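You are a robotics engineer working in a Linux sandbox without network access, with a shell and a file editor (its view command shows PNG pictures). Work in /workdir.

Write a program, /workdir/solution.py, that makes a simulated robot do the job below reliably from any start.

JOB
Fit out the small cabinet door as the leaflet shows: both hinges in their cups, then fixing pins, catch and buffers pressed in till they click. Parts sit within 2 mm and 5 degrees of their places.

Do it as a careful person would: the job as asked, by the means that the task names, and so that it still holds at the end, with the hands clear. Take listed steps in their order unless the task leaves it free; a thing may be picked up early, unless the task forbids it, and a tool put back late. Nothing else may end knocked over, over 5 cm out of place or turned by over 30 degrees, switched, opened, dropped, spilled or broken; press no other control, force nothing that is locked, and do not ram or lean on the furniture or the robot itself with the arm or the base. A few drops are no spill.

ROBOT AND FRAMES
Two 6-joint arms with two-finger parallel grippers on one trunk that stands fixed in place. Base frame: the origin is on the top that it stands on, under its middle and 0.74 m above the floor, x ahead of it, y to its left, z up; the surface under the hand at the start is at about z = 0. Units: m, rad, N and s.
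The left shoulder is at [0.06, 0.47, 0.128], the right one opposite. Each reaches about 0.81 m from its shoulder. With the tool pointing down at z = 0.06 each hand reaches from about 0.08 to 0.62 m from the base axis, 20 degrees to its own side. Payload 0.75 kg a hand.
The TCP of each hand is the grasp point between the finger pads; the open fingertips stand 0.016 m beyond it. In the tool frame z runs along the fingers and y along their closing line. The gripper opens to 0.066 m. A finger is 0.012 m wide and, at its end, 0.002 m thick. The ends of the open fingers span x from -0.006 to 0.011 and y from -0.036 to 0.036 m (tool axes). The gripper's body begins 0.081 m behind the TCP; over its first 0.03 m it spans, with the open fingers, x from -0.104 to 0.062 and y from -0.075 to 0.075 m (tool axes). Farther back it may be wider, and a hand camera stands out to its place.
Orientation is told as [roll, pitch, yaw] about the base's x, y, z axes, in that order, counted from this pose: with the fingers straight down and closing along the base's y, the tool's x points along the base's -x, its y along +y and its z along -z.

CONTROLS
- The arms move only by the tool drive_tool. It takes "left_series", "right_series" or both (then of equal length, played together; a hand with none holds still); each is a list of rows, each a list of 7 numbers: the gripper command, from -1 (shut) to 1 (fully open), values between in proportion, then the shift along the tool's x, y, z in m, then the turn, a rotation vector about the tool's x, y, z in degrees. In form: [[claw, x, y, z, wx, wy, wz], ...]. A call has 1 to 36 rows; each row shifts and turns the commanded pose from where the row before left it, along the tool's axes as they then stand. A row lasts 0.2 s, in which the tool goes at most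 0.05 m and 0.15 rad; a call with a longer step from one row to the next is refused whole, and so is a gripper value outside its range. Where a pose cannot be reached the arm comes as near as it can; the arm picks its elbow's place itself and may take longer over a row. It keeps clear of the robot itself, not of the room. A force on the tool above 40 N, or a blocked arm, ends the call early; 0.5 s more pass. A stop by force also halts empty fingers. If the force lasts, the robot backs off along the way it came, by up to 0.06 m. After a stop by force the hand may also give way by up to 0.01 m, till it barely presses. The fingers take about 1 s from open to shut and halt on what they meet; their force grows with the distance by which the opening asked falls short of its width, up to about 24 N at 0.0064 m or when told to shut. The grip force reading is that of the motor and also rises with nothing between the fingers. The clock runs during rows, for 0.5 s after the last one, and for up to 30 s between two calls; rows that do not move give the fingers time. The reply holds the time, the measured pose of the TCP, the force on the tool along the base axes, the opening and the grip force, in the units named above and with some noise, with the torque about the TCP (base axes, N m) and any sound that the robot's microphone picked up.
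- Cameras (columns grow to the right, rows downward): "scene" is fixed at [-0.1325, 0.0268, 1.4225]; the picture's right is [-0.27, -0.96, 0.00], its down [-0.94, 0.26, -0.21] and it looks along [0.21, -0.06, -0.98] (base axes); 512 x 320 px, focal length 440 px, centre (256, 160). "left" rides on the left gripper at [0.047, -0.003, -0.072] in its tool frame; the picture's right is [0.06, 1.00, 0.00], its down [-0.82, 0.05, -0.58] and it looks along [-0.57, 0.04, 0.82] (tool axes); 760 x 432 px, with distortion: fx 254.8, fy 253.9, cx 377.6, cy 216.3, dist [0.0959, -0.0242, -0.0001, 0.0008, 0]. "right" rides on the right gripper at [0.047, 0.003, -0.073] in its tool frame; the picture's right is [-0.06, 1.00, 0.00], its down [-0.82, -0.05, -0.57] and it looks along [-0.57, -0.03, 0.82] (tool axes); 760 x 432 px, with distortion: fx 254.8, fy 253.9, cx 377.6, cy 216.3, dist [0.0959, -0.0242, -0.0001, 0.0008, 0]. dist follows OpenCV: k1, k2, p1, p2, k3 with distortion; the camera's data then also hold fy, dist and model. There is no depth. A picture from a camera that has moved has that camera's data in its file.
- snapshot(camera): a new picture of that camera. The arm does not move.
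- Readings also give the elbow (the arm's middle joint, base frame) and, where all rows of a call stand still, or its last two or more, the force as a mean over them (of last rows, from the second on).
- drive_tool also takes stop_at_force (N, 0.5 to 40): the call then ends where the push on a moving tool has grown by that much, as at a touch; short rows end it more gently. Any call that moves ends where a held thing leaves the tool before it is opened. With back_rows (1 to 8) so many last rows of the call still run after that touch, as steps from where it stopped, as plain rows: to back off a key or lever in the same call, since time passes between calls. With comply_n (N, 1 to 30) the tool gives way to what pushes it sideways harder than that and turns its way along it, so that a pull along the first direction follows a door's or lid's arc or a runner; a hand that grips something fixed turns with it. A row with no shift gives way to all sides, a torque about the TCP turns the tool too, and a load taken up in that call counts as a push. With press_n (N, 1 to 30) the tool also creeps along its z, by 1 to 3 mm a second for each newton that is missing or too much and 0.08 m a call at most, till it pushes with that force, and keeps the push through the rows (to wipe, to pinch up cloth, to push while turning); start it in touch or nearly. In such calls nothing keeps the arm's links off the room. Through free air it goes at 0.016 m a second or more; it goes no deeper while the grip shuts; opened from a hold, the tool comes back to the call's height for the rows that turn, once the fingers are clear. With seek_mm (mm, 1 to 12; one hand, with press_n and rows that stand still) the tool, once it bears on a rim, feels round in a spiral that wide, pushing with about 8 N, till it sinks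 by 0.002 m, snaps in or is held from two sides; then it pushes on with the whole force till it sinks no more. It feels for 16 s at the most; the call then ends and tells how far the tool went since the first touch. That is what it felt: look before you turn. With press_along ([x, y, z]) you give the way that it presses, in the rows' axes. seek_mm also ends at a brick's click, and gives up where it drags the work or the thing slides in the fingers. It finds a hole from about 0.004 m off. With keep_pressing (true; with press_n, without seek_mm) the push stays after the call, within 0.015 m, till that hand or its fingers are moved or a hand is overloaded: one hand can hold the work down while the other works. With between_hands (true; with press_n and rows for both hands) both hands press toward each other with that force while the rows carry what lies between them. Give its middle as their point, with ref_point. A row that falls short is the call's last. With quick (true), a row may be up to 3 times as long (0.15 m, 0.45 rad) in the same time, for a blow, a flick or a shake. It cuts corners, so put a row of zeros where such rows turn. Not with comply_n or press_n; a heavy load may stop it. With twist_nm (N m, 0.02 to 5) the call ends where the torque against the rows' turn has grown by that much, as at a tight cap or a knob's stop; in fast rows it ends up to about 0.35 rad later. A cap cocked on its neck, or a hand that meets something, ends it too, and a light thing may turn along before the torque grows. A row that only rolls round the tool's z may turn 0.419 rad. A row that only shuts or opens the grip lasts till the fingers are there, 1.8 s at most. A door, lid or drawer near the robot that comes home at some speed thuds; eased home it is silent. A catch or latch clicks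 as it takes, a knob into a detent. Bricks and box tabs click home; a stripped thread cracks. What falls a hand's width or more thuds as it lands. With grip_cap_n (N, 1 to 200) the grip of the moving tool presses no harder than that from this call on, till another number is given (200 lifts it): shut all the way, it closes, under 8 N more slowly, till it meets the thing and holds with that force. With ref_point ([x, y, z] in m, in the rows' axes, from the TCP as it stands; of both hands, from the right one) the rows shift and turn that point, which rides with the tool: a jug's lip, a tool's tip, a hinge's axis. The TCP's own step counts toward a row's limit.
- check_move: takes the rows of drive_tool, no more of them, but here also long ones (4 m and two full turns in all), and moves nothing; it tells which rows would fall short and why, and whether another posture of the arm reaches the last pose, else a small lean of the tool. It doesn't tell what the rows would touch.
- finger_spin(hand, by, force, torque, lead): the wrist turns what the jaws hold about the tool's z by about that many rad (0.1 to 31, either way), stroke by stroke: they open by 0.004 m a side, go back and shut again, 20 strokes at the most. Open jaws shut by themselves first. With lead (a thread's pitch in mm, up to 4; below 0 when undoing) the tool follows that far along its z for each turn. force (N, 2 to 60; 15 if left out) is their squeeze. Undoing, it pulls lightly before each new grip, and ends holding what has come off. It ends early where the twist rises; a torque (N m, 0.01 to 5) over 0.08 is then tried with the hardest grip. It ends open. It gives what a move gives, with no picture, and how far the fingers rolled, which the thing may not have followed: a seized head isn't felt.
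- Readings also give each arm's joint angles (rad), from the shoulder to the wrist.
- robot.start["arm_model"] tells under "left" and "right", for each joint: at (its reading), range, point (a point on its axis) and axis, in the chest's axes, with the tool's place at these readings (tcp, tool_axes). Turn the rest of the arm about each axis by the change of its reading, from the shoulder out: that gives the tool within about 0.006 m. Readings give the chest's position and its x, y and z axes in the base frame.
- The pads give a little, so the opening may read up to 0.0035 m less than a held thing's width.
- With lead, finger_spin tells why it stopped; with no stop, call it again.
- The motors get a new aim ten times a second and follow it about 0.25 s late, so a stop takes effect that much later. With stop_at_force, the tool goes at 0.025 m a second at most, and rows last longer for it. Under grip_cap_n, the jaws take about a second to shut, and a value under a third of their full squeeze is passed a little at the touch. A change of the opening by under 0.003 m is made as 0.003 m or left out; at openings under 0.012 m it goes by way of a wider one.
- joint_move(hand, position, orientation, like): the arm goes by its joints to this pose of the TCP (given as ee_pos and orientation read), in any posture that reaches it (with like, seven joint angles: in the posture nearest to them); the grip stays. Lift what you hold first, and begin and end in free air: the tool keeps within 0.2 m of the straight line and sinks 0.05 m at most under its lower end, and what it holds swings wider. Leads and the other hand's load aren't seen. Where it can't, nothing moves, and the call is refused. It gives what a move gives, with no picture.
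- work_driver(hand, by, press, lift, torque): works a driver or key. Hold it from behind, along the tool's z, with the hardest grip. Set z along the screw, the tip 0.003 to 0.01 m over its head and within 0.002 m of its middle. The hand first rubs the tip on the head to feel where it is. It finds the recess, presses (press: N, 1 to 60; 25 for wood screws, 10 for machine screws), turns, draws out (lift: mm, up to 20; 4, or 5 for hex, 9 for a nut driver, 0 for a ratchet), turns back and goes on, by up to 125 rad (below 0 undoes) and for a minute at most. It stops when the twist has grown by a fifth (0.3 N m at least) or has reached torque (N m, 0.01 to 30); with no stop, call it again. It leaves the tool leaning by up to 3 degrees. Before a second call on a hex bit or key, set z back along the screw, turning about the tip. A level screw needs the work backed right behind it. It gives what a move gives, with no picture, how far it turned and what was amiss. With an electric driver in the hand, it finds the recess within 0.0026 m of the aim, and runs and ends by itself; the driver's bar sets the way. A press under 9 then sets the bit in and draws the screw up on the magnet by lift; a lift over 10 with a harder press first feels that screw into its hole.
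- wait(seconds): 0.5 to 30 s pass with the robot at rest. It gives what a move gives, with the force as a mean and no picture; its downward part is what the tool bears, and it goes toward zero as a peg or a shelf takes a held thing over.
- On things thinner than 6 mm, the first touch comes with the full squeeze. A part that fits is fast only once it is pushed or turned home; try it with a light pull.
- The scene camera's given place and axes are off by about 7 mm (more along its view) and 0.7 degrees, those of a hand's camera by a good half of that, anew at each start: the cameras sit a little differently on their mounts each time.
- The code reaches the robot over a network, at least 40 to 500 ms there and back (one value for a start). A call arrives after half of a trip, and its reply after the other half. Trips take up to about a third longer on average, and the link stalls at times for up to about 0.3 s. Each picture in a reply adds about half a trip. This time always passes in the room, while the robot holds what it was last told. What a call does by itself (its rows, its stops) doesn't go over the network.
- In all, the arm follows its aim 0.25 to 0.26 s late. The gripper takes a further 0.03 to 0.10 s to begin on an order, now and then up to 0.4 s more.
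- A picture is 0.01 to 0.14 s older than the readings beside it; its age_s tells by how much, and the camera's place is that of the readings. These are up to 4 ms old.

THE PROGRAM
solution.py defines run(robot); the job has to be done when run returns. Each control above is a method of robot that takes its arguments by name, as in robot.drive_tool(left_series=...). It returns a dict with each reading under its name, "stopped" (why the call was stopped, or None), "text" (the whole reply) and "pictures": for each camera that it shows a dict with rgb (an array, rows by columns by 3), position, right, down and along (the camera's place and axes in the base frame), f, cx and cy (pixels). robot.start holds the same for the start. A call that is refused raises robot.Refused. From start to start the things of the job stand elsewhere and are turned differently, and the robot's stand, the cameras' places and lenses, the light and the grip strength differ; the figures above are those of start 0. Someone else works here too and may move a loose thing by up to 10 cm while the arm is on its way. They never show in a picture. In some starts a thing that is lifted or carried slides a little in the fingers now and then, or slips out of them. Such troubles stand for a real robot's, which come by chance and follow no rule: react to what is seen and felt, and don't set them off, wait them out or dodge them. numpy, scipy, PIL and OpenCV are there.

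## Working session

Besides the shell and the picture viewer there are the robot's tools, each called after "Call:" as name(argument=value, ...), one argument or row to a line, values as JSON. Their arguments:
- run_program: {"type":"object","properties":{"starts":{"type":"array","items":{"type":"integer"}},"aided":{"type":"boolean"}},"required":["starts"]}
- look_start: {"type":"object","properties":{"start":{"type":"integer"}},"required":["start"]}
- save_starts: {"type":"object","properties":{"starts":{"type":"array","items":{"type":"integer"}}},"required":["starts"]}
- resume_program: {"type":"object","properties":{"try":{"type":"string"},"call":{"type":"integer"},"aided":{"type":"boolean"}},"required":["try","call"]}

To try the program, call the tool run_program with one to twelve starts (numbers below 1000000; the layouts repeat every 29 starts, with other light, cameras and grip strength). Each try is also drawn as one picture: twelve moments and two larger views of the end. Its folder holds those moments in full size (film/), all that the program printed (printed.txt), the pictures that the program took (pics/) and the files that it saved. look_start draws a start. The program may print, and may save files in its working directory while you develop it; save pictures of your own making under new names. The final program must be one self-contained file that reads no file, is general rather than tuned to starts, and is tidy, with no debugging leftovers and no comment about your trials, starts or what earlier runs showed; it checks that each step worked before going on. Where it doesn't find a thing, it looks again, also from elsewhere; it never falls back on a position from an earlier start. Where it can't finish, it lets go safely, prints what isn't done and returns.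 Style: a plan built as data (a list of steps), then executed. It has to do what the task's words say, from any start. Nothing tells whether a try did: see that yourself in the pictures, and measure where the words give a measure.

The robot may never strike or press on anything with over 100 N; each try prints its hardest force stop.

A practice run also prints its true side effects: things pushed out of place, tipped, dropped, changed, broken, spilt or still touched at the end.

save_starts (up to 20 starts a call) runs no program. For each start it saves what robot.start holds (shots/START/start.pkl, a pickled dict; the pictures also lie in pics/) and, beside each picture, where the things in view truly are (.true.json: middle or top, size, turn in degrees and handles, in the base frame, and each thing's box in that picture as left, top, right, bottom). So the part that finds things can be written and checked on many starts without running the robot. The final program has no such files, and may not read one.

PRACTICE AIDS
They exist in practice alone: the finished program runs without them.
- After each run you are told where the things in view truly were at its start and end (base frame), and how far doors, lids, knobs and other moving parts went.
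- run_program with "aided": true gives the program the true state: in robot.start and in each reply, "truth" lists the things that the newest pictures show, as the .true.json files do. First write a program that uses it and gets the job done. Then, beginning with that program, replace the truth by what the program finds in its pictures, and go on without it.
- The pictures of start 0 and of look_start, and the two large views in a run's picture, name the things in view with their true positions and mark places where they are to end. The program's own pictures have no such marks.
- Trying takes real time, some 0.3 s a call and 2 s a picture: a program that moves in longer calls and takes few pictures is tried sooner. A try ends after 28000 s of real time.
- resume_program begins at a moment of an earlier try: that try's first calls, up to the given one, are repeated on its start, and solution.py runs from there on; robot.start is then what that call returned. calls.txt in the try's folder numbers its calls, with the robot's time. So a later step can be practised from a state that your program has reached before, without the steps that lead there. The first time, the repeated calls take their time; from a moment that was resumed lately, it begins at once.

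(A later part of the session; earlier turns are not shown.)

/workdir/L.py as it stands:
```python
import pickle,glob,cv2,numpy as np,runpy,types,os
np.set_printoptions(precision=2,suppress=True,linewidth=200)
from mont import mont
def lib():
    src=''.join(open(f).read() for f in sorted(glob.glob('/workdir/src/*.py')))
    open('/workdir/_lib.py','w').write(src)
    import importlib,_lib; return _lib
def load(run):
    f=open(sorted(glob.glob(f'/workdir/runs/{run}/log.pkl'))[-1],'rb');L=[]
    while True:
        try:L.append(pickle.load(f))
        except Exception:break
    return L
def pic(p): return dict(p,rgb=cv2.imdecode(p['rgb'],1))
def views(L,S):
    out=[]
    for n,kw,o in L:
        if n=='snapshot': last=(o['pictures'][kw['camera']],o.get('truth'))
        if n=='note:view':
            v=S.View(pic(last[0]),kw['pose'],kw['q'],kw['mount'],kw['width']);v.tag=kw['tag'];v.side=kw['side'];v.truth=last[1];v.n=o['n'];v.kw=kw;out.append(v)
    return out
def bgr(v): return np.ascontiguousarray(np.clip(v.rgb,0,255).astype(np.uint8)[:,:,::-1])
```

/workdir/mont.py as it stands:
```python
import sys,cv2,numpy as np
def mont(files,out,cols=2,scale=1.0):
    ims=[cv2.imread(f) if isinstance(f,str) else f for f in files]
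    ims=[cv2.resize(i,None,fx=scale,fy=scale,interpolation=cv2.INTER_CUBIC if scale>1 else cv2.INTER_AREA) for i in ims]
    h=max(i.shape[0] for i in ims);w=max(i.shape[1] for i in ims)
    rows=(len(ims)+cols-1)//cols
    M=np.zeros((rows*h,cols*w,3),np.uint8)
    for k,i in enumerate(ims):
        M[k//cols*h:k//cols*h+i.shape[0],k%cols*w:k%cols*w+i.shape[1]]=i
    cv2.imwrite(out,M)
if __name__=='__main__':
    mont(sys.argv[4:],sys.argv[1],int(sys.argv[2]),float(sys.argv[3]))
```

Call:
run_program(
  starts=[0,2,3,5,6,7,9,10,11,13,15,18],
  aided=true,
)

```text
start 0: the program ran to its end; ended at 258 s after 172 calls; force stops 0; side effects: none; picture: runs/009_start0/film.png
truly, at the start (base frame, m): pin-on hinge middle [0.099, 0.229, 0.015], turned 80.0 degrees; pin-on hinge middle [0.344, 0.371, 0.015], turned -127.0 degrees; fixing pin middle [0.37, -0.393, 0.006], turned -56.0 degrees; door buffer middle [0.374, -0.156, 0.008], turned 129.0 degrees; press-in catch middle [0.139, -0.1, 0.014], turned -159.0 degrees; small cabinet door middle [0.28, 0.025, 0.009], turned -90.0 degrees; cabinet door leaflet middle [0.563, 0.046, 0.133], turned -87.0 degrees
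truly, at the end (base frame, m): pin-on hinge middle [0.099, 0.229, 0.015], turned 80.0 degrees; pin-on hinge middle [0.344, 0.371, 0.015], turned -127.0 degrees; fixing pin middle [0.37, -0.393, 0.006], turned -56.0 degrees; fixing pin middle [0.283, -0.409, 0.006], turned -5.0 degrees; press-in catch middle [0.139, -0.1, 0.014], turned -159.0 degrees
!! right [ 0.13 -0.33  0.11] stopped in row 8 (right hand): the arm was blocked (upper arm on something outside); the commanded pose is now the measured one

start 2: the program ran to its end; ended at 260 s after 166 calls; force stops 0; side effects: none; picture: runs/009_start2/film.png
truly, at the start (base frame, m): pin-on hinge middle [0.391, 0.201, 0.015], turned -42.0 degrees; pin-on hinge middle [0.079, 0.133, 0.015], turned -5.0 degrees; fixing pin middle [0.511, -0.336, 0.006], turned 24.0 degrees; door buffer middle [0.381, -0.355, 0.008], turned 36.0 degrees; press-in catch middle [0.169, -0.214, 0.008], turned 76.0 degrees; small cabinet door middle [0.33, -0.025, 0.009], turned -90.0 degrees; fittings box leaflet middle [0.559, 0.82, 0.133], turned -90.0 degrees
truly, at the end (base frame, m): pin-on hinge middle [0.391, 0.201, 0.015], turned -42.0 degrees; pin-on hinge middle [0.079, 0.133, 0.015], turned -5.0 degrees; fixing pin middle [0.188, -0.336, 0.006], turned -57.0 degrees; fixing pin middle [0.511, -0.336, 0.006], turned 24.0 degrees; door buffer middle [0.381, -0.355, 0.008], turned 36.0 degrees; door buffer middle [0.183, -0.113, 0.008], turned 1.0 degrees; press-in catch middle [0.169, -0.214, 0.008], turned 76.0 degrees

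start 3: the program ran to its end; ended at 228 s after 163 calls; force stops 0; side effects: none; picture: runs/009_start3/film.png
truly, at the start (base frame, m): pin-on hinge middle [0.28, 0.403, 0.015], turned -176.0 degrees; pin-on hinge middle [0.064, 0.145, 0.015], turned 39.0 degrees; fixing pin middle [0.095, -0.134, 0.006], turned -109.0 degrees; fixing pin middle [0.159, -0.184, 0.006], turned 30.0 degrees; fixing pin middle [0.295, -0.274, 0.006], turned -42.0 degrees; fixing pin middle [0.086, -0.024, 0.006], turned 13.0 degrees; door buffer middle [0.417, -0.241, 0.008], turned -11.0 degrees; door buffer middle [0.406, -0.292, 0.008], turned -20.0 degrees; press-in catch middle [0.163, -0.316, 0.008], turned -42.0 degrees; small cabinet door middle [0.33, -0.025, 0.009], turned -90.0 degrees; cabinet door leaflet middle [0.569, 0.078, 0.133], turned -91.0 degrees
truly, at the end (base frame, m): pin-on hinge middle [0.28, 0.403, 0.015], turned -176.0 degrees; pin-on hinge middle [0.064, 0.145, 0.015], turned 39.0 degrees; fixing pin middle [0.095, -0.134, 0.006], turned -109.0 degrees; fixing pin middle [0.159, -0.184, 0.006], turned 30.0 degrees; fixing pin middle [0.295, -0.274, 0.006], turned -42.0 degrees; fixing pin middle [0.086, -0.024, 0.006], turned 13.0 degrees; press-in catch middle [0.163, -0.316, 0.008], turned -42.0 degrees

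start 5: the program ran to its end; ended at 297 s after 169 calls; force stops 0; side effects: none; picture: runs/009_start5/film.png
truly, at the start (base frame, m): pin-on hinge middle [0.311, 0.396, 0.015], turned 51.0 degrees; pin-on hinge middle [0.159, 0.185, 0.015], turned -26.0 degrees; fixing pin middle [0.354, -0.496, 0.006], turned 60.0 degrees; fixing pin middle [0.47, -0.413, 0.006], turned -35.0 degrees; fixing pin middle [0.266, -0.441, 0.006], turned -158.0 degrees; door buffer middle [0.385, -0.293, 0.008], turned -105.0 degrees; press-in catch middle [0.22, -0.49, 0.008], turned -169.0 degrees; small cabinet door middle [0.33, -0.025, 0.009], turned -90.0 degrees; cabinet door leaflet middle [0.6, 0.028, 0.133], turned -96.0 degrees
truly, at the end (base frame, m): pin-on hinge middle [0.311, 0.396, 0.015], turned 51.0 degrees; pin-on hinge middle [0.159, 0.185, 0.015], turned -26.0 degrees; fixing pin middle [0.354, -0.496, 0.006], turned 60.0 degrees; fixing pin middle [0.47, -0.413, 0.006], turned -35.0 degrees; fixing pin middle [0.266, -0.441, 0.006], turned -158.0 degrees; door buffer middle [0.21, -0.337, 0.008], turned -68.0 degrees; door buffer middle [0.36, -0.355, 0.008], turned 166.0 degrees; press-in catch middle [0.22, -0.49, 0.008], turned -169.0 degrees

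start 6: the program ran to its end; ended at 347 s after 180 calls; force stops 0; side effects: none; picture: runs/009_start6/film.png
truly, at the start (base frame, m): pin-on hinge middle [0.26, 0.289, 0.013], turned -9.0 degrees; fixing pin middle [0.343, -0.292, 0.006], turned 11.0 degrees; press-in catch middle [0.337, -0.403, 0.008], turned 39.0 degrees; small cabinet door middle [0.28, 0.025, 0.009], turned -90.0 degrees; cabinet door leaflet middle [0.539, -0.033, 0.133], turned -88.0 degrees
truly, at the end (base frame, m): pin-on hinge middle [0.26, 0.289, 0.013], turned -9.0 degrees; pin-on hinge middle [0.241, 0.453, 0.015], turned -144.0 degrees; fixing pin middle [0.343, -0.292, 0.006], turned 11.0 degrees; door buffer middle [0.232, -0.387, 0.008], turned 24.0 degrees; press-in catch middle [0.337, -0.403, 0.008], turned 39.0 degrees

start 7: the program ran to its end; ended at 251 s after 173 calls; force stops 0; side effects: none; picture: runs/009_start7/film.png
truly, at the start (base frame, m): pin-on hinge middle [0.292, 0.204, 0.016], turned 146.0 degrees; pin-on hinge middle [0.149, 0.344, 0.015], turned -70.0 degrees; fixing pin middle [0.281, -0.325, 0.006], turned 164.0 degrees; fixing pin middle [0.205, -0.44, 0.006], turned 115.0 degrees; fixing pin middle [0.395, -0.42, 0.006], turned 16.0 degrees; door buffer middle [0.214, -0.315, 0.008], turned 134.0 degrees; door buffer middle [0.154, -0.379, 0.008], turned 6.0 degrees; press-in catch middle [0.162, -0.133, 0.008], turned 176.0 degrees; fittings box leaflet middle [0.559, 0.82, 0.133], turned -90.0 degrees
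truly, at the end (base frame, m): pin-on hinge middle [0.292, 0.204, 0.016], turned 146.0 degrees; pin-on hinge middle [0.149, 0.344, 0.015], turned -70.0 degrees; fixing pin middle [0.281, -0.325, 0.006], turned 164.0 degrees; fixing pin middle [0.205, -0.44, 0.006], turned 115.0 degrees; fixing pin middle [0.395, -0.42, 0.006], turned 16.0 degrees; door buffer middle [0.214, -0.315, 0.008], turned 134.0 degrees; door buffer middle [0.154, -0.379, 0.008], turned 6.0 degrees; press-in catch middle [0.162, -0.133, 0.008], turned 176.0 degrees; small cabinet door middle [0.33, -0.025, 0.009], turned -90.0 degrees

start 9: the program ran to its end; ended at 260 s after 166 calls; force stops 0; side effects: none; picture: runs/009_start9/film.png
truly, at the start (base frame, m): pin-on hinge middle [0.141, 0.333, 0.015], turned 66.0 degrees; pin-on hinge middle [0.411, 0.213, 0.015], turned -100.0 degrees; fixing pin middle [0.325, -0.402, 0.006], turned 8.0 degrees; fixing pin middle [0.215, -0.509, 0.006], turned -57.0 degrees; door buffer middle [0.335, -0.29, 0.008], turned -99.0 degrees; press-in catch middle [0.236, -0.26, 0.008], turned -5.0 degrees; fittings box leaflet middle [0.508, 0.77, 0.133], turned -90.0 degrees; small cabinet door middle [0.28, -0.075, 0.009], turned -90.0 degrees; cabinet door leaflet middle [0.534, -0.07, 0.133], turned -99.0 degrees
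truly, at the end (base frame, m): pin-on hinge middle [0.141, 0.333, 0.015], turned 66.0 degrees; pin-on hinge middle [0.411, 0.213, 0.015], turned -100.0 degrees; fixing pin middle [0.325, -0.402, 0.006], turned 8.0 degrees; fixing pin middle [0.215, -0.509, 0.006], turned -57.0 degrees; door buffer middle [0.335, -0.29, 0.008], turned -99.0 degrees; press-in catch middle [0.236, -0.26, 0.008], turned -5.0 degrees; small cabinet door middle [0.28, -0.075, 0.009], turned -90.0 degrees; fittings box leaflet middle [0.508, 0.77, 0.133], turned -90.0 degrees; cabinet door leaflet middle [0.534, -0.07, 0.133], turned -99.0 degrees
no view [ 0.066 -0.159  0.006]

start 10: the program ran to its end; ended at 213 s after 151 calls; force stops 0; side effects: none; picture: runs/009_start10/film.png
truly, at the start (base frame, m): pin-on hinge middle [0.373, 0.217, 0.015], turned 29.0 degrees; pin-on hinge middle [0.41, 0.355, 0.015], turned -22.0 degrees; fixing pin middle [0.361, -0.378, 0.006], turned -85.0 degrees; fixing pin middle [0.073, -0.071, 0.006], turned -97.0 degrees; fixing pin middle [0.402, -0.351, 0.006], turned 1.0 degrees; door buffer middle [0.186, -0.112, 0.008], turned -21.0 degrees; door buffer middle [0.189, -0.435, 0.008], turned -6.0 degrees; press-in catch middle [0.205, -0.322, 0.008], turned -54.0 degrees; small cabinet door middle [0.33, -0.025, 0.009], turned -90.0 degrees; cabinet door leaflet middle [0.574, 0.086, 0.133], turned -90.0 degrees
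truly, at the end (base frame, m): pin-on hinge middle [0.373, 0.217, 0.015], turned 29.0 degrees; pin-on hinge middle [0.41, 0.355, 0.015], turned -22.0 degrees; fixing pin middle [0.199, -0.241, 0.006], turned 148.0 degrees; fixing pin middle [0.361, -0.378, 0.006], turned -85.0 degrees; fixing pin middle [0.073, -0.071, 0.006], turned -97.0 degrees; fixing pin middle [0.438, -0.395, 0.006], turned 86.0 degrees; door buffer middle [0.186, -0.112, 0.008], turned -21.0 degrees; door buffer middle [0.189, -0.435, 0.008], turned -6.0 degrees; press-in catch middle [0.205, -0.322, 0.008], turned -54.0 degrees; small cabinet door middle [0.33, -0.025, 0.009], turned -90.0 degrees
no view [ 0.073 -0.071  0.006]

start 11: the program ran to its end; ended at 266 s after 168 calls; force stops 0; side effects: none; picture: runs/009_start11/film.png
truly, at the start (base frame, m): pin-on hinge middle [0.232, 0.358, 0.015], turned -57.0 degrees; pin-on hinge middle [0.109, 0.13, 0.015], turned 172.0 degrees; fixing pin middle [0.38, -0.204, 0.006], turned 35.0 degrees; fixing pin middle [0.43, -0.294, 0.006], turned -70.0 degrees; fixing pin middle [0.377, -0.347, 0.006], turned 175.0 degrees; fixing pin middle [0.378, -0.311, 0.006], turned -162.0 degrees; door buffer middle [0.276, -0.453, 0.007], turned 0.0 degrees; press-in catch middle [0.204, -0.421, 0.008], turned 88.0 degrees; cabinet door leaflet middle [0.584, -0.088, 0.133], turned -82.0 degrees; fittings box leaflet middle [0.558, 0.82, 0.133], turned -90.0 degrees; small cabinet door middle [0.33, -0.025, 0.009], turned -90.0 degrees
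truly, at the end (base frame, m): pin-on hinge middle [0.232, 0.358, 0.015], turned -57.0 degrees; pin-on hinge middle [0.109, 0.13, 0.015], turned 172.0 degrees; fixing pin middle [0.43, -0.294, 0.006], turned -70.0 degrees; fixing pin middle [0.377, -0.347, 0.006], turned 175.0 degrees; fixing pin middle [0.378, -0.311, 0.006], turned -162.0 degrees; door buffer middle [0.276, -0.453, 0.007], turned 0.0 degrees; door buffer middle [0.208, -0.479, 0.008], turned -90.0 degrees; press-in catch middle [0.204, -0.421, 0.008], turned 88.0 degrees; small cabinet door middle [0.33, -0.025, 0.009], turned -90.0 degrees

start 13: the program ran to its end; ended at 240 s after 172 calls; force stops 0; side effects: none; picture: runs/009_start13/film.png
truly, at the start (base frame, m): pin-on hinge middle [0.328, 0.251, 0.015], turned 95.0 degrees; pin-on hinge middle [0.435, 0.37, 0.015], turned -135.0 degrees; fixing pin middle [0.379, -0.32, 0.006], turned -134.0 degrees; fixing pin middle [0.113, -0.359, 0.006], turned 142.0 degrees; fixing pin middle [0.116, -0.139, 0.006], turned 112.0 degrees; fixing pin middle [0.159, -0.217, 0.006], turned 150.0 degrees; door buffer middle [0.153, -0.023, 0.008], turned 70.0 degrees; door buffer middle [0.149, -0.278, 0.008], turned -141.0 degrees; press-in catch middle [0.236, -0.28, 0.008], turned 48.0 degrees; small cabinet door middle [0.28, 0.025, 0.009], turned -90.0 degrees; cabinet door leaflet middle [0.532, -0.024, 0.133], turned -95.0 degrees
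truly, at the end (base frame, m): pin-on hinge middle [0.328, 0.251, 0.015], turned 95.0 degrees; pin-on hinge middle [0.435, 0.37, 0.015], turned -135.0 degrees; fixing pin middle [0.379, -0.32, 0.006], turned -134.0 degrees; fixing pin middle [0.113, -0.359, 0.006], turned 142.0 degrees; fixing pin middle [0.116, -0.139, 0.006], turned 112.0 degrees; fixing pin middle [0.159, -0.217, 0.006], turned 150.0 degrees; door buffer middle [0.153, -0.023, 0.008], turned 70.0 degrees; door buffer middle [0.149, -0.278, 0.008], turned -141.0 degrees; press-in catch middle [0.236, -0.28, 0.008], turned 48.0 degrees; small cabinet door middle [0.28, 0.025, 0.009], turned -90.0 degrees
!! right [ 0.15 -0.28  0.11] stopped in row 3 (right hand): the arm was blocked (upper arm on something outside); the commanded pose is now the measured one

start 15: the program ran to its end; ended at 216 s after 156 calls; force stops 0; side effects: none; picture: runs/009_start15/film.png
truly, at the start (base frame, m): pin-on hinge middle [0.446, 0.291, 0.015], turned -76.0 degrees; pin-on hinge middle [0.23, 0.444, 0.013], turned 57.0 degrees; fixing pin middle [0.373, -0.236, 0.006], turned -31.0 degrees; fixing pin middle [0.266, -0.464, 0.006], turned 42.0 degrees; fixing pin middle [0.366, -0.393, 0.006], turned 100.0 degrees; door buffer middle [0.414, -0.357, 0.008], turned 31.0 degrees; press-in catch middle [0.418, -0.29, 0.008], turned 97.0 degrees; fittings box leaflet middle [0.559, 0.82, 0.133], turned -90.0 degrees
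truly, at the end (base frame, m): pin-on hinge middle [0.446, 0.291, 0.015], turned -76.0 degrees; pin-on hinge middle [0.23, 0.444, 0.013], turned 57.0 degrees; fixing pin middle [0.373, -0.236, 0.006], turned -31.0 degrees; fixing pin middle [0.266, -0.464, 0.006], turned 42.0 degrees; fixing pin middle [0.366, -0.393, 0.006], turned 100.0 degrees; door buffer middle [0.414, -0.357, 0.008], turned 31.0 degrees; press-in catch middle [0.418, -0.29, 0.008], turned 97.0 degrees; small cabinet door middle [0.33, -0.025, 0.009], turned -90.0 degrees
no view [ 0.192 -0.009  0.008]

start 18: the program ran to its end; ended at 259 s after 170 calls; force stops 0; side effects: none; picture: runs/009_start18/film.png
truly, at the start (base frame, m): pin-on hinge middle [0.145, 0.232, 0.015], turned -88.0 degrees; pin-on hinge middle [0.364, 0.278, 0.015], turned 18.0 degrees; fixing pin middle [0.156, 0.012, 0.006], turned 50.0 degrees; fixing pin middle [0.376, -0.178, 0.006], turned -96.0 degrees; fixing pin middle [0.41, -0.19, 0.006], turned 109.0 degrees; door buffer middle [0.302, -0.386, 0.008], turned -142.0 degrees; door buffer middle [0.361, -0.326, 0.008], turned 66.0 degrees; press-in catch middle [0.267, -0.17, 0.008], turned -34.0 degrees; small cabinet door middle [0.33, 0.025, 0.009], turned -90.0 degrees; cabinet door leaflet middle [0.555, 0.111, 0.133], turned -90.0 degrees
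truly, at the end (base frame, m): pin-on hinge middle [0.145, 0.232, 0.015], turned -88.0 degrees; pin-on hinge middle [0.364, 0.278, 0.015], turned 18.0 degrees; fixing pin middle [0.156, 0.012, 0.006], turned 50.0 degrees; fixing pin middle [0.376, -0.178, 0.006], turned -96.0 degrees; door buffer middle [0.302, -0.386, 0.008], turned -142.0 degrees; door buffer middle [0.361, -0.326, 0.008], turned 66.0 degrees; press-in catch middle [0.267, -0.17, 0.008], turned -34.0 degrees
```

```bash
cd /workdir; cat > an6.py <<'E'
from L import *
import sys
for r in sorted(glob.glob('runs/009*')):
  L=load(r[5:])
  S=[kw for n,kw,o in L if n=='note:sight']
  print(r[9:],'n',min(k['n'] for k in S),'late',np.round([np.linalg.norm(k['d'][:3])*1e3 for k in S if k['k']>5],1),'settle',' '.join('%.1f/%d'%(kw['e']*1e3,kw['calls']) for n,kw,o in L if n=='note:settle'))
E
python3 an6.py
```

```text
start0 n 146 late [0.4 0.5 1.1 0.4] settle 0.7/3 0.7/6 0.5/2 1.1/8 0.7/5 1.5/8 0.6/4 0.4/1 0.7/7 2.3/8
start10 n 149 late [0.7 0.2 0.9 0.6] settle 0.6/5 0.3/5 0.5/2 0.3/5 0.5/2 0.5/7 0.6/2 0.5/1 0.5/2 0.4/4
start11 n 126 late [0.5 0.1 0.4 0.5] settle 0.7/5 0.9/8 0.5/1 0.6/4 0.7/8 0.2/2 0.8/5 0.6/7 0.5/2 0.7/6
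start13 n 139 late [0.4 0.2 0.8 0.8] settle 0.7/4 0.6/3 0.8/7 0.8/7 0.5/3 0.7/6 0.6/3 0.6/7 0.8/6 0.8/6
start15 n 122 late [1.7 0.3 2.8 0.5] settle 0.6/3 0.6/1 0.6/4 0.5/1 0.8/6 0.8/6 0.6/1 1.7/8 0.5/7 0.6/4
start18 n 122 late [1.1 0.3 0.1 0.4] settle 0.6/4 0.5/6 0.7/3 0.5/1 0.5/3 0.5/4 0.4/8 0.7/7 0.8/6 0.7/8
start2 n 145 late [0.2 0.4 1.  0.6] settle 0.6/3 0.5/4 0.5/1 0.9/8 0.6/2 0.9/8 0.6/6 0.8/8 0.6/2 0.5/4
start3 n 151 late [2.6 0.3 2.1 0.1] settle 0.6/4 0.3/5 1.4/8 0.7/4 0.5/2 0.5/5 0.7/4 0.5/7 0.5/1 0.6/3
start5 n 142 late [0.4 0.4 0.4 0.4] settle 0.8/8 1.5/8 0.5/0 1.8/8 0.8/5 0.7/3 0.6/4 0.8/7 0.5/1 0.7/5
start6 n 138 late [0.5 0.5 0.2 0.3] settle 0.6/2 0.6/7 1.3/8 0.7/7 0.8/5 0.7/4 0.9/8 0.7/8 0.9/8 0.5/3
start7 n 134 late [0.9 0.3 0.9 0.2] settle 0.6/3 0.8/6 0.5/2 0.5/5 0.6/2 0.7/6 0.9/8 1.7/8 0.8/5 0.5/8
start9 n 162 late [0.9 0.5 0.4 0.1] settle 0.7/3 0.8/5 0.6/5 0.8/7 0.8/6 0.5/1 1.2/8 0.6/1 1.3/8 0.5/6
```

```bash
cd /workdir; cat > an10.py <<'E'
from L import *
S=lib()
for r in sorted(glob.glob('runs/009*')):
  L=load(r[5:]);E=[o['right_elbow'] for n,kw,o in L if n=='drive_tool'];E=np.array(E)
  print(r[9:],'min elbow y',E[E[:,1].argmin()].round(3).tolist(),end=' ')
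  for i,(n,kw,o) in enumerate(L):
    if n=='drive_tool' and o['stopped']: print('BLOCK',o['right_elbow'],o['right_joint angles'],o['right_wrist_force'],o['t'],end='')
  print()
ims=[]
for s in (0,13,5,10):
    V=views(load(f'009_start{s}'),S);v=[v for v in V if v.tag=='survey' and v.side=='right']
    ims+=[bgr(v[k]) for k in ((0,1,2,3,4,5) if s==0 else (4,5))]
mont(ims,'v/a.png',3,0.8)
E
python3 an10.py
```

```text
start0 min elbow y [0.009, -0.522, 0.425] BLOCK [0.0409, -0.5219, 0.429] [1.223, -0.379, 0.0, 2.384, 0.016, 1.367, 0.148] [0.0, -0.7, -1.5] 232.2BLOCK [0.042, -0.522, 0.429] [1.236, -0.377, 0.0, 2.419, 0.0, 1.314, 0.161] [0.3, 1.0, 1.9] 235.2
start10 min elbow y [0.021, -0.527, 0.426] 
start11 min elbow y [0.013, -0.514, 0.427] 
start13 min elbow y [0.03, -0.518, 0.429] BLOCK [0.0301, -0.5182, 0.4289] [1.007, -0.384, 0.0, 2.354, 0.03, 1.201, -0.206] [0.0, -0.7, -2.3] 221.5BLOCK [0.0291, -0.5181, 0.4282] [0.991, -0.384, 0.0, 2.389, 0.04, 1.159, -0.225] [-0.2, 0.9, 1.4] 224.3
start15 min elbow y [-0.033, -0.52, 0.415] 
start18 min elbow y [0.008, -0.519, 0.425] 
start2 min elbow y [0.008, -0.527, 0.424] 
start3 min elbow y [0.044, -0.503, 0.432] 
start5 min elbow y [0.042, -0.531, 0.427] 
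start6 min elbow y [0.038, -0.521, 0.429] BLOCK [0.036, -0.52, 0.429] [1.131, -0.379, 0.0, 2.449, -0.014, 1.059, -0.066] [1.0, 0.3, 1.3] 324.5
start7 min elbow y [0.009, -0.534, 0.423] 
start9 min elbow y [0.042, -0.517, 0.43] 
```

View /workdir/v/a.png

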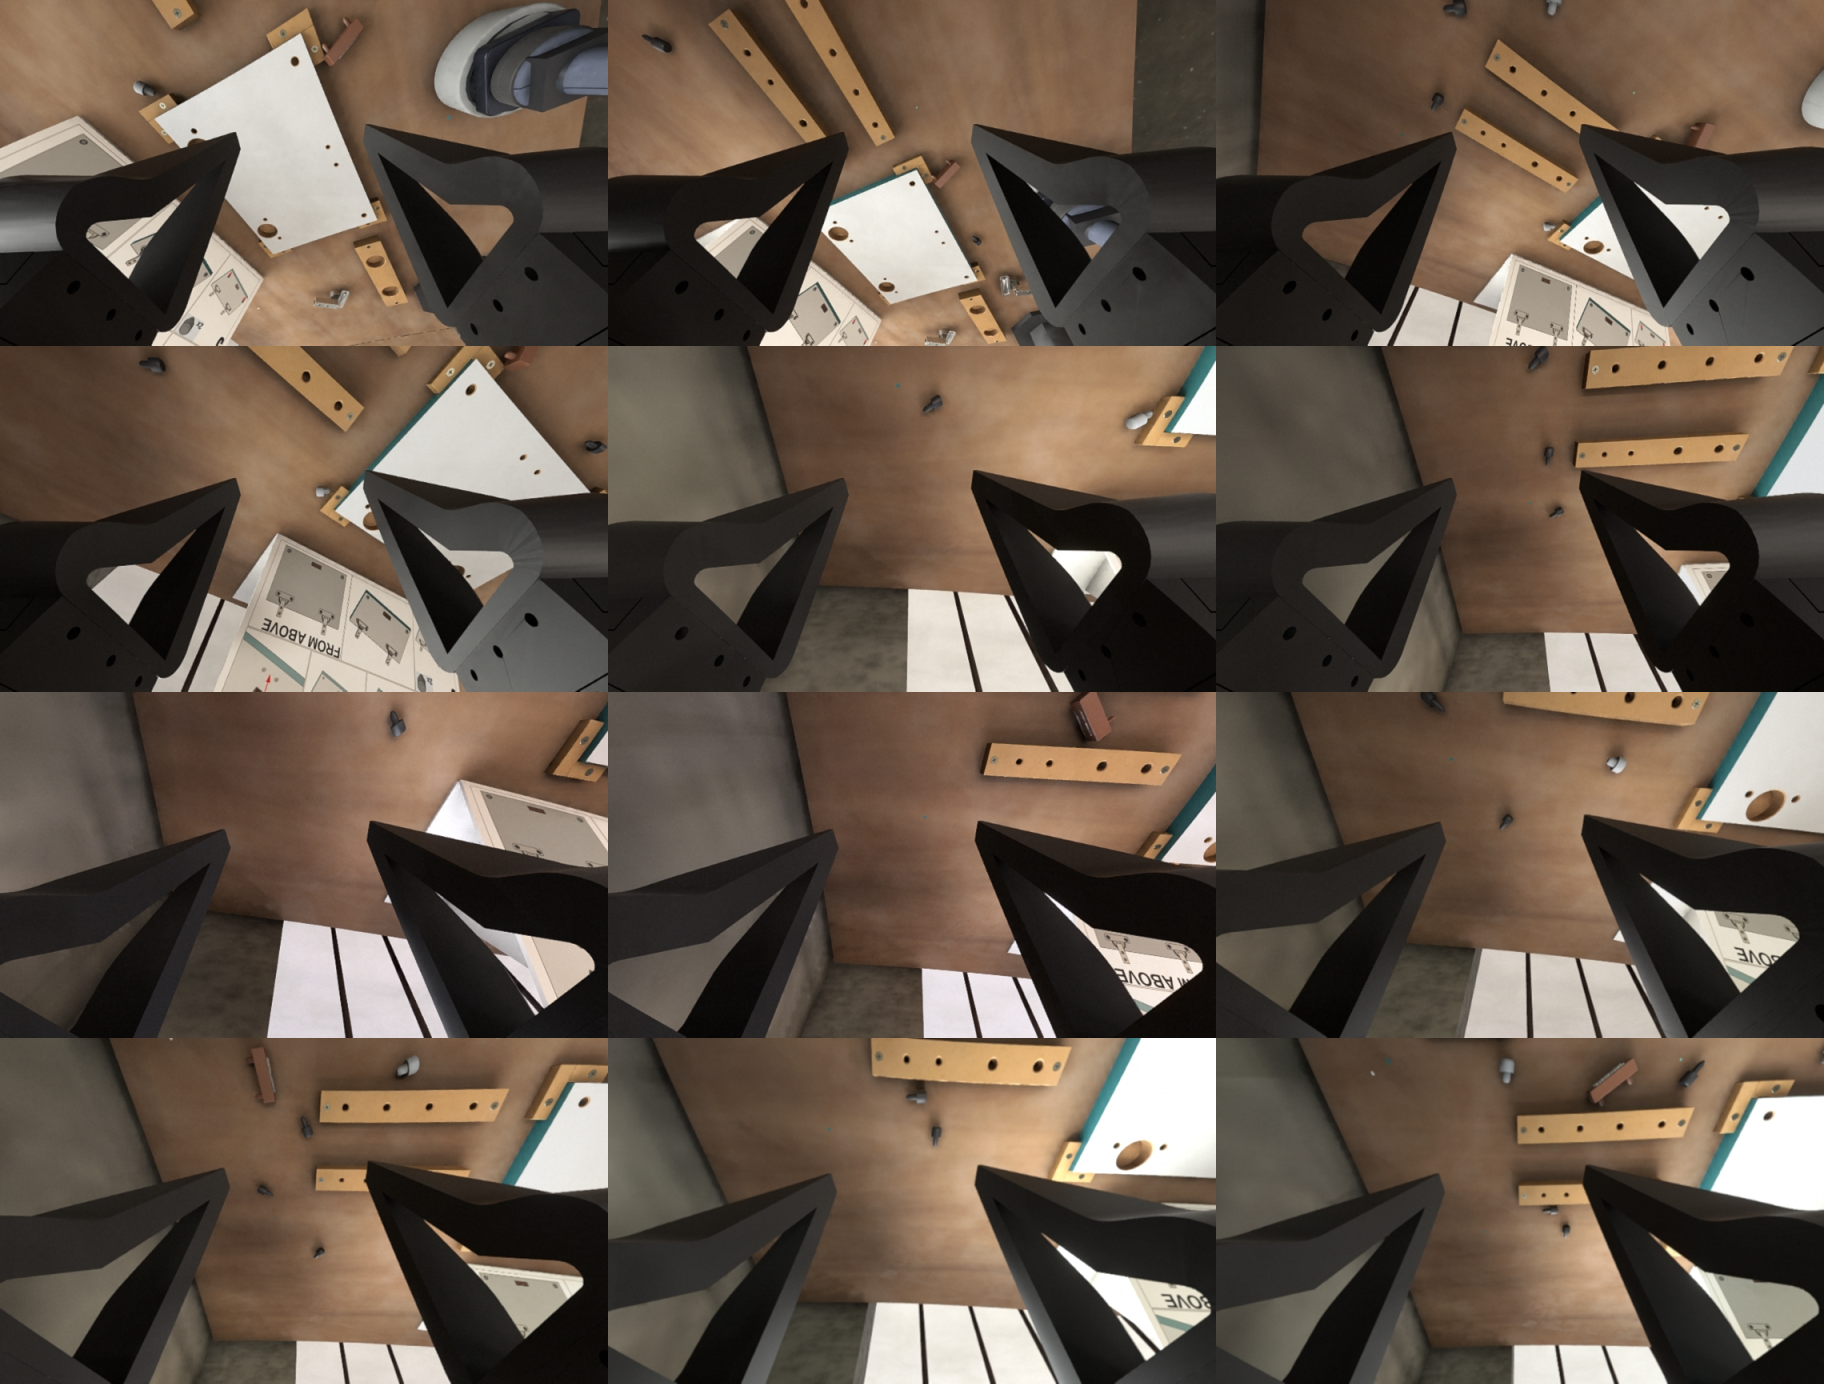

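```bash
cd /workdir && ls && cat src/10_geometry.py src/20_arm.py
```

```text
L.py
_lib.py
an1.py
an10.py
an2.py
an3.py
an4.py
an5.py
an6.py
an7.py
an8.py
an9.py
cal.pkl
dev
mont.py
pics
runs
shots
solution.py
src
start0
v
import itertools
from dataclasses import dataclass, field

import cv2
import numpy as np
from scipy import ndimage
from scipy.spatial.transform import Rotation

MM = 1e-3
DEG = np.pi / 180
X, Y, UP = np.eye(3)


class Trouble(Exception):
    """A step did not work out; the caller may look again and retry."""


# ---------------------------------------------------------------- geometry

def rot(vector):
    return cv2.Rodrigues(np.asarray(vector, float))[0]


def rotvec(matrix):
    return Rotation.from_matrix(matrix).as_rotvec()


def unit(vector):
    return vector / (np.linalg.norm(vector, axis=-1, keepdims=True) + 1e-12)


def wrap(angle):
    return (angle + np.pi) % (2 * np.pi) - np.pi


def heading(angle):
    return np.array([np.cos(angle), np.sin(angle), 0.0])


def bearing(vector):
    return np.arctan2(vector[1], vector[0])


def frame(position=(0, 0, 0), axes=np.eye(3)):
    pose = np.eye(4)
    pose[:3, :3], pose[:3, 3] = axes, position
    return pose


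def inverse(pose):
    return frame(-pose[:3, :3].T @ pose[:3, 3], pose[:3, :3].T)


def carry(pose, points):
    """Points given in the pose's own axes, expressed in its parent's."""
    return np.asarray(points) @ pose[:3, :3].T + pose[:3, 3]


def nudged(pose, twist):
    """The pose shifted by twist[:3] and turned about itself by twist[3:]."""
    return frame(pose[:3, 3] + twist[:3], rot(twist[3:]) @ pose[:3, :3])


def shifted(pose, shift):
    return frame(pose[:3, 3] + shift, pose[:3, :3])


def twist_between(first, second):
    return np.r_[second[:3, 3] - first[:3, 3], rotvec(second[:3, :3] @ first[:3, :3].T)]


def tool_axes(azimuth, lean=0.0, side=0.0):
    """Fingers down, the hand's camera facing the azimuth; lean swings the fingers that way."""
    return rot(UP * azimuth) @ rot(X * side) @ rot(Y * (np.pi - lean))


def gradient(function, size, step=1e-5):
    """A vector function's value at zero and its Jacobian there."""
    value = function(np.zeros(size))
    return value, np.stack([(function(d) - value) / step for d in np.eye(size) * step], -1)


# ---------------------------------------------------------------- the arm

WAIST_LIMIT = 1.325                 # farther inward the arm meets the robot's body
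SAG = np.array([0, 3.2, 2.2, 0, 0, 0]) * 1e-3                # rad per N m of own weight
STICTION = np.array([2.6, 17.5, 5.8, 2.8, 2.8, 2.0]) * 1e-3  # rad of command lost to friction
JERK = np.array([1.6, 1.8, 2.4, 2.8, 2.8, 3.5]) * 1e-3       # rad by which a small move scatters
# Spread of the calibration: base pose, joint zeros, joint flex, camera mount.
CALIBRATION_SPREAD = np.r_[[10 * MM] * 2, 3 * MM, [0.5 * DEG] * 2, 2 * DEG,
                           [1.0 * DEG] * 3, [3.0 * DEG] * 2, 4.0 * DEG,
                           [0.001] * 2, 0.01, [5 * MM] * 3, [0.5 * DEG] * 3]


class Kinematics:
    """Closed-form model of one arm, with a calibration from read joints to the true pose."""

    def __init__(self, start, side):
        model = start["arm_model"][side]
        points = np.array(model["point"]) + start["chest position"]
        upper = points[3] - points[1]
        self.shoulder = points[1]
        self.upper = np.linalg.norm(upper)
        self.fore = np.linalg.norm(points[5] - points[3])
        self.hand = np.linalg.norm(np.array(model["tcp"]) - model["point"][5])
        forward = np.cross(model["axis"][1], UP)
        self.crook = np.arctan2(upper @ forward, upper[2]) - model["at"][1]
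        self.limits = np.array(model["range"])[[0, 1, 3, 4, 5, 6]] + [0.06, -0.06]
        self.limits[0] = -WAIST_LIMIT, WAIST_LIMIT
        self.calibration = np.zeros(len(CALIBRATION_SPREAD))

    def links(self, q):
        """Elbow, wrist and tool pose of the ideal arm."""
        waist = rot(UP * q[0])
        fore = waist @ rot(Y * (q[1] + q[2]))
        elbow = self.shoulder + self.upper * waist @ rot(Y * (q[1] + self.crook))[:, 2]
        wrist = elbow + self.fore * fore[:, 2]
        axes = fore @ rot(UP * q[3]) @ rot(Y * q[4]) @ rot(UP * q[5])
        return elbow, wrist, frame(wrist + self.hand * axes[:, 2], axes)

    def ideal_pose(self, q):
        return self.links(q)[2]

    def ideal_joints(self, pose):
        """Joints of the ideal arm for a tool pose, elbow up; None where it is too far."""
        wrist = pose[:3, 3] - self.hand * pose[:3, 2] - self.shoulder
        span = np.linalg.norm(wrist)
        bend = (span ** 2 - self.upper ** 2 - self.fore ** 2) / (2 * self.upper * self.fore)
        if abs(bend) >= 1:
            return None
        bend = np.arccos(bend)
        upper = (np.arctan2(np.hypot(*wrist[:2]), wrist[2])
                 - np.arctan2(self.fore * np.sin(bend), self.upper + self.fore * np.cos(bend)))
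        waist = bearing(wrist)
        rest = (rot(UP * waist) @ rot(Y * (upper + bend))).T @ pose[:3, :3]
        return np.array([waist, upper - self.crook, bend + self.crook, bearing(rest[:, 2]),
                         np.arccos(np.clip(rest[2, 2], -1, 1)), np.arctan2(rest[2, 1], -rest[2, 0])])

    def weight(self, q):
        """Rough torque of the arm's own weight on each pitch joint, N m."""
        upper = self.upper * np.sin(q[1] + self.crook)
        fore = self.fore * np.sin(q[1] + q[2])
        hand = 0.09 * np.sin(q[1] + q[2] + q[4] * np.cos(q[3]))
        wrist = 7.8 * hand
        elbow = wrist + 11.5 * fore
        return np.array([0, elbow + 20.7 * upper, elbow, 0, wrist, 0])

    def joint_errors(self, q, calibration):
        flex = np.zeros(6)
        flex[[1, 2, 4]] = calibration[12:15]
        return calibration[6:12] + flex * self.weight(q)

    def base_error(self, calibration):
        return nudged(frame(self.shoulder), calibration[:6]) @ frame(-self.shoulder)

    def true_pose(self, q, calibration=None):
        calibration = self.calibration if calibration is None else calibration
        return self.base_error(calibration) @ self.ideal_pose(q + self.joint_errors(q, calibration))

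    def joints_for(self, pose):
        """Read joints that put the tool at a true pose; None where it is too far."""
        q = self.ideal_joints(inverse(self.base_error(self.calibration)) @ pose)
        if q is None:
            return None
        q = q - self.joint_errors(q - self.calibration[6:12], self.calibration)
        return np.r_[q[:5], wrap(q[5])]

    def slack(self, q):
        """How far the joints keep from their ends, from full stretch and from a straight wrist."""
        if q is None:
            return -1.0
        return min(np.min(q - self.limits[:, 0]), np.min(self.limits[:, 1] - q),
                   q[2] - self.crook - 0.25, q[4] - 0.15, 2.2 - abs(q[3]))


class Arm(Kinematics):
    """Moves one arm in true poses, making up for sag and joint friction."""

    def __init__(self, robot, side):
        super().__init__(robot.start, side)
        self.robot, self.side = robot, side
        self.outward = 1 if side == "left" else -1
        self.claw = 1.0
        self.stiction = STICTION.copy()
        self.play = np.zeros(6)         # where each joint stands within its friction, -1 to 1
        self.drift = np.eye(4)          # what the last picture found beyond the calibration
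        self.sightings = []
        self.take(robot.start)
        self.given_mount = inverse(self.ideal_pose(self.q)) @ camera_pose(robot.start["pictures"][side])

    def take(self, reply):
        """Keep the readings of a reply."""
        self.reply = reply
        axes = Rotation.from_euler("xyz", reply[self.side + "_orientation"]).as_matrix()
        self.q = self.ideal_joints(frame(reply[self.side + "_ee_pos"], axes @ np.diag([-1, 1, -1])))
        self.width = reply[self.side + "_grip_width"]
        self.force = np.array(reply[self.side + "_wrist_force"])

    @property
    def pose(self):
        return self.drift @ self.true_pose(self.q)

    def mount(self, calibration=None):
        """The camera's pose in the tool's axes."""
        calibration = self.calibration if calibration is None else calibration
        return nudged(self.given_mount, calibration[15:21])

    def joints_at(self, pose):
        q = self.joints_for(inverse(self.drift) @ pose)
        if self.slack(q) < -0.03:
            raise Trouble(f"the {self.side} arm cannot reach there")
        return q

    def friction(self, q):
        loaded = np.ones(6)
        loaded[1] = 0.45 + 0.55 * abs(self.weight(q)[1]) / 7.0
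        return self.stiction * loaded

    def command_for(self, q, play):
        return q - SAG * self.weight(q) + self.friction(q) * play

    def rows_through(self, commands, claw):
        poses = [self.ideal_pose(c) for c in commands]
        steps = [inverse(a) @ b for a, b in zip(poses, poses[1:])]
        return [[float(v) for v in (claw, *s[:3, 3], *rotvec(s[:3, :3]) / DEG)] for s in steps]

    def drive(self, rows, **options):
        """Play rows; False where the call ended early or fell short."""
        for first in range(0, len(rows), 36):
            self.take(self.robot.drive_tool(**{self.side + "_series": rows[first:first + 36]}, **options))
            if self.reply["stopped"] or "out of reach" in self.reply["text"]:
                return False
        return True

    def follow(self, path, **options):
        """Go through a list of joint positions, one row for each."""
        start, before = self.q, self.play
        play, marks = 0.4 * before, start
        commands = [self.command_for(start, before)]
        for index, q in enumerate(path):
            ahead = path[min(index + 1, len(path) - 1)] - marks
            play = np.where(np.abs(ahead) > 0.0007, np.sign(ahead), play)
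            marks = np.where(np.abs(q - marks) > 0.0007, q, marks)
            commands.append(self.command_for(q, play))
        done = self.drive(self.rows_through(commands, self.claw), **options)
        wanted, went = path[-1] - start, self.q - start
        lag = (commands[-1] - self.command_for(self.q, 0)) / self.friction(self.q)
        if not done:
            self.play = 0.5 * play
        elif np.abs(wanted).max() > 0.08:
            self.play = play
        else:
            driven = np.abs(play) == 1
            stuck = driven & (went * play < 0.001)
            self.play = np.clip(np.where(driven, 0.6 * lag + 0.4 * play, lag), -2, 2)
            self.play = np.where(stuck, 0.85 * play, self.play)
            turned = driven & (play * before < 0)
            self.stiction *= np.where(turned, 1 + 0.2 * np.clip(lag * play - 1, -0.4, 0.4), 1)
            self.stiction = np.clip(self.stiction, 0.5 * STICTION, 1.8 * STICTION)
        return done

    def joint_line(self, start, goal, pace=0.03):
        """Joint positions on the straight way between two, at most a row apart."""
        probe = [self.ideal_pose(q) for q in np.linspace(start, goal, 9)]
        steps = np.array([twist_between(a, b) for a, b in zip(probe, probe[1:])])
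        count = 8 * max(np.linalg.norm(steps[:, :3], axis=1).max() / pace,
                        np.linalg.norm(steps[:, 3:], axis=1).max() / 0.1)
        return list(np.linspace(start, goal, int(count) + 2)[1:])

    def slide(self, goal, pace=0.015, **options):
        """Take the tool to a true pose along a straight line."""
        start = self.pose
        twist = twist_between(start, goal)
        count = int(max(np.linalg.norm(twist[:3]) / pace, np.linalg.norm(twist[3:]) / 0.08)) + 1
        path = [self.joints_at(nudged(start, twist * (k + 1) / count)) for k in range(count)]
        return self.follow(path, **options)

    def settle(self, goal, point=(0, 0, 0.012), within=0.6 * MM, tries=8):
        """Correct in free air till a point of the tool is where the goal pose puts it.

        The joints move in small jerks, so each correction uses as few of them as it can.
        Gives the distance that is left.
        """
        def miss(change):
            pose = self.drift @ self.true_pose(self.q + change)
            return np.r_[(carry(pose, point) - carry(goal, point)) * [1, 1, 0.7],
                         0.025 * twist_between(goal, pose)[3:]]

        for attempt in range(tries + 1):
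            error, slope = gradient(miss, 6)
            left = np.linalg.norm(error)
            if left < within * (1 + attempt / tries / 2) or attempt == tries:
                return left
            options = []
            for chosen in list(itertools.product((0, 1), repeat=6))[1:]:
                change = -np.linalg.lstsq(slope * chosen, error, rcond=None)[0] * chosen
                change = np.sign(change) * np.maximum(np.abs(change), 0.7 * JERK)
                scatter = np.sum((slope * chosen * JERK) ** 2)
                options.append((np.sum((error + slope @ change) ** 2) + 0.6 * scatter, change))
            change = min(options, key=lambda option: option[0])[1]
            steps = 2 + int(np.abs(change).max() / 0.04)
            self.follow([self.q + change * min(k + 1, steps) / steps for k in range(steps + 1)])

    def hold_still(self, rows=1, **options):
        return self.drive([[self.claw, 0, 0, 0, 0, 0, 0]] * rows, **options)

    def open_to(self, width, **options):
        self.claw = float(np.clip(2 * width / OPENING - 1, -1, 1))
        self.hold_still(**options)

    def snapshot(self):
        """A picture, placed where the calibration expects the camera."""
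        picture = self.robot.snapshot(camera=self.side)["pictures"][self.side]
        q = self.ideal_joints(camera_pose(picture) @ inverse(self.given_mount))
        return View(picture, self.true_pose(q) @ self.mount(), q, self.mount(), self.width)

    def calibrate(self):
        """Fit the calibration to all camera poses measured on the door so far."""
        def misses(calibration):
            mount = self.mount(calibration)
            return np.array([root @ twist_between(seen, self.true_pose(q, calibration) @ mount)
                             for q, seen, root in self.sightings])

        for _ in range(3):
            miss, slope = gradient(lambda d: misses(self.calibration + d), len(self.calibration), 1e-6)
            trust = 1 / (1 + np.sum(miss ** 2, axis=1) / max(20, 3 * np.median(np.sum(miss ** 2, axis=1))))
            normal = np.einsum("n,nij,nik->jk", trust, slope, slope) + np.diag(CALIBRATION_SPREAD ** -2)
            pull = np.einsum("n,nij,ni->j", trust, slope, miss) + self.calibration / CALIBRATION_SPREAD ** 2
            self.calibration = self.calibration - np.linalg.solve(normal, pull)
```

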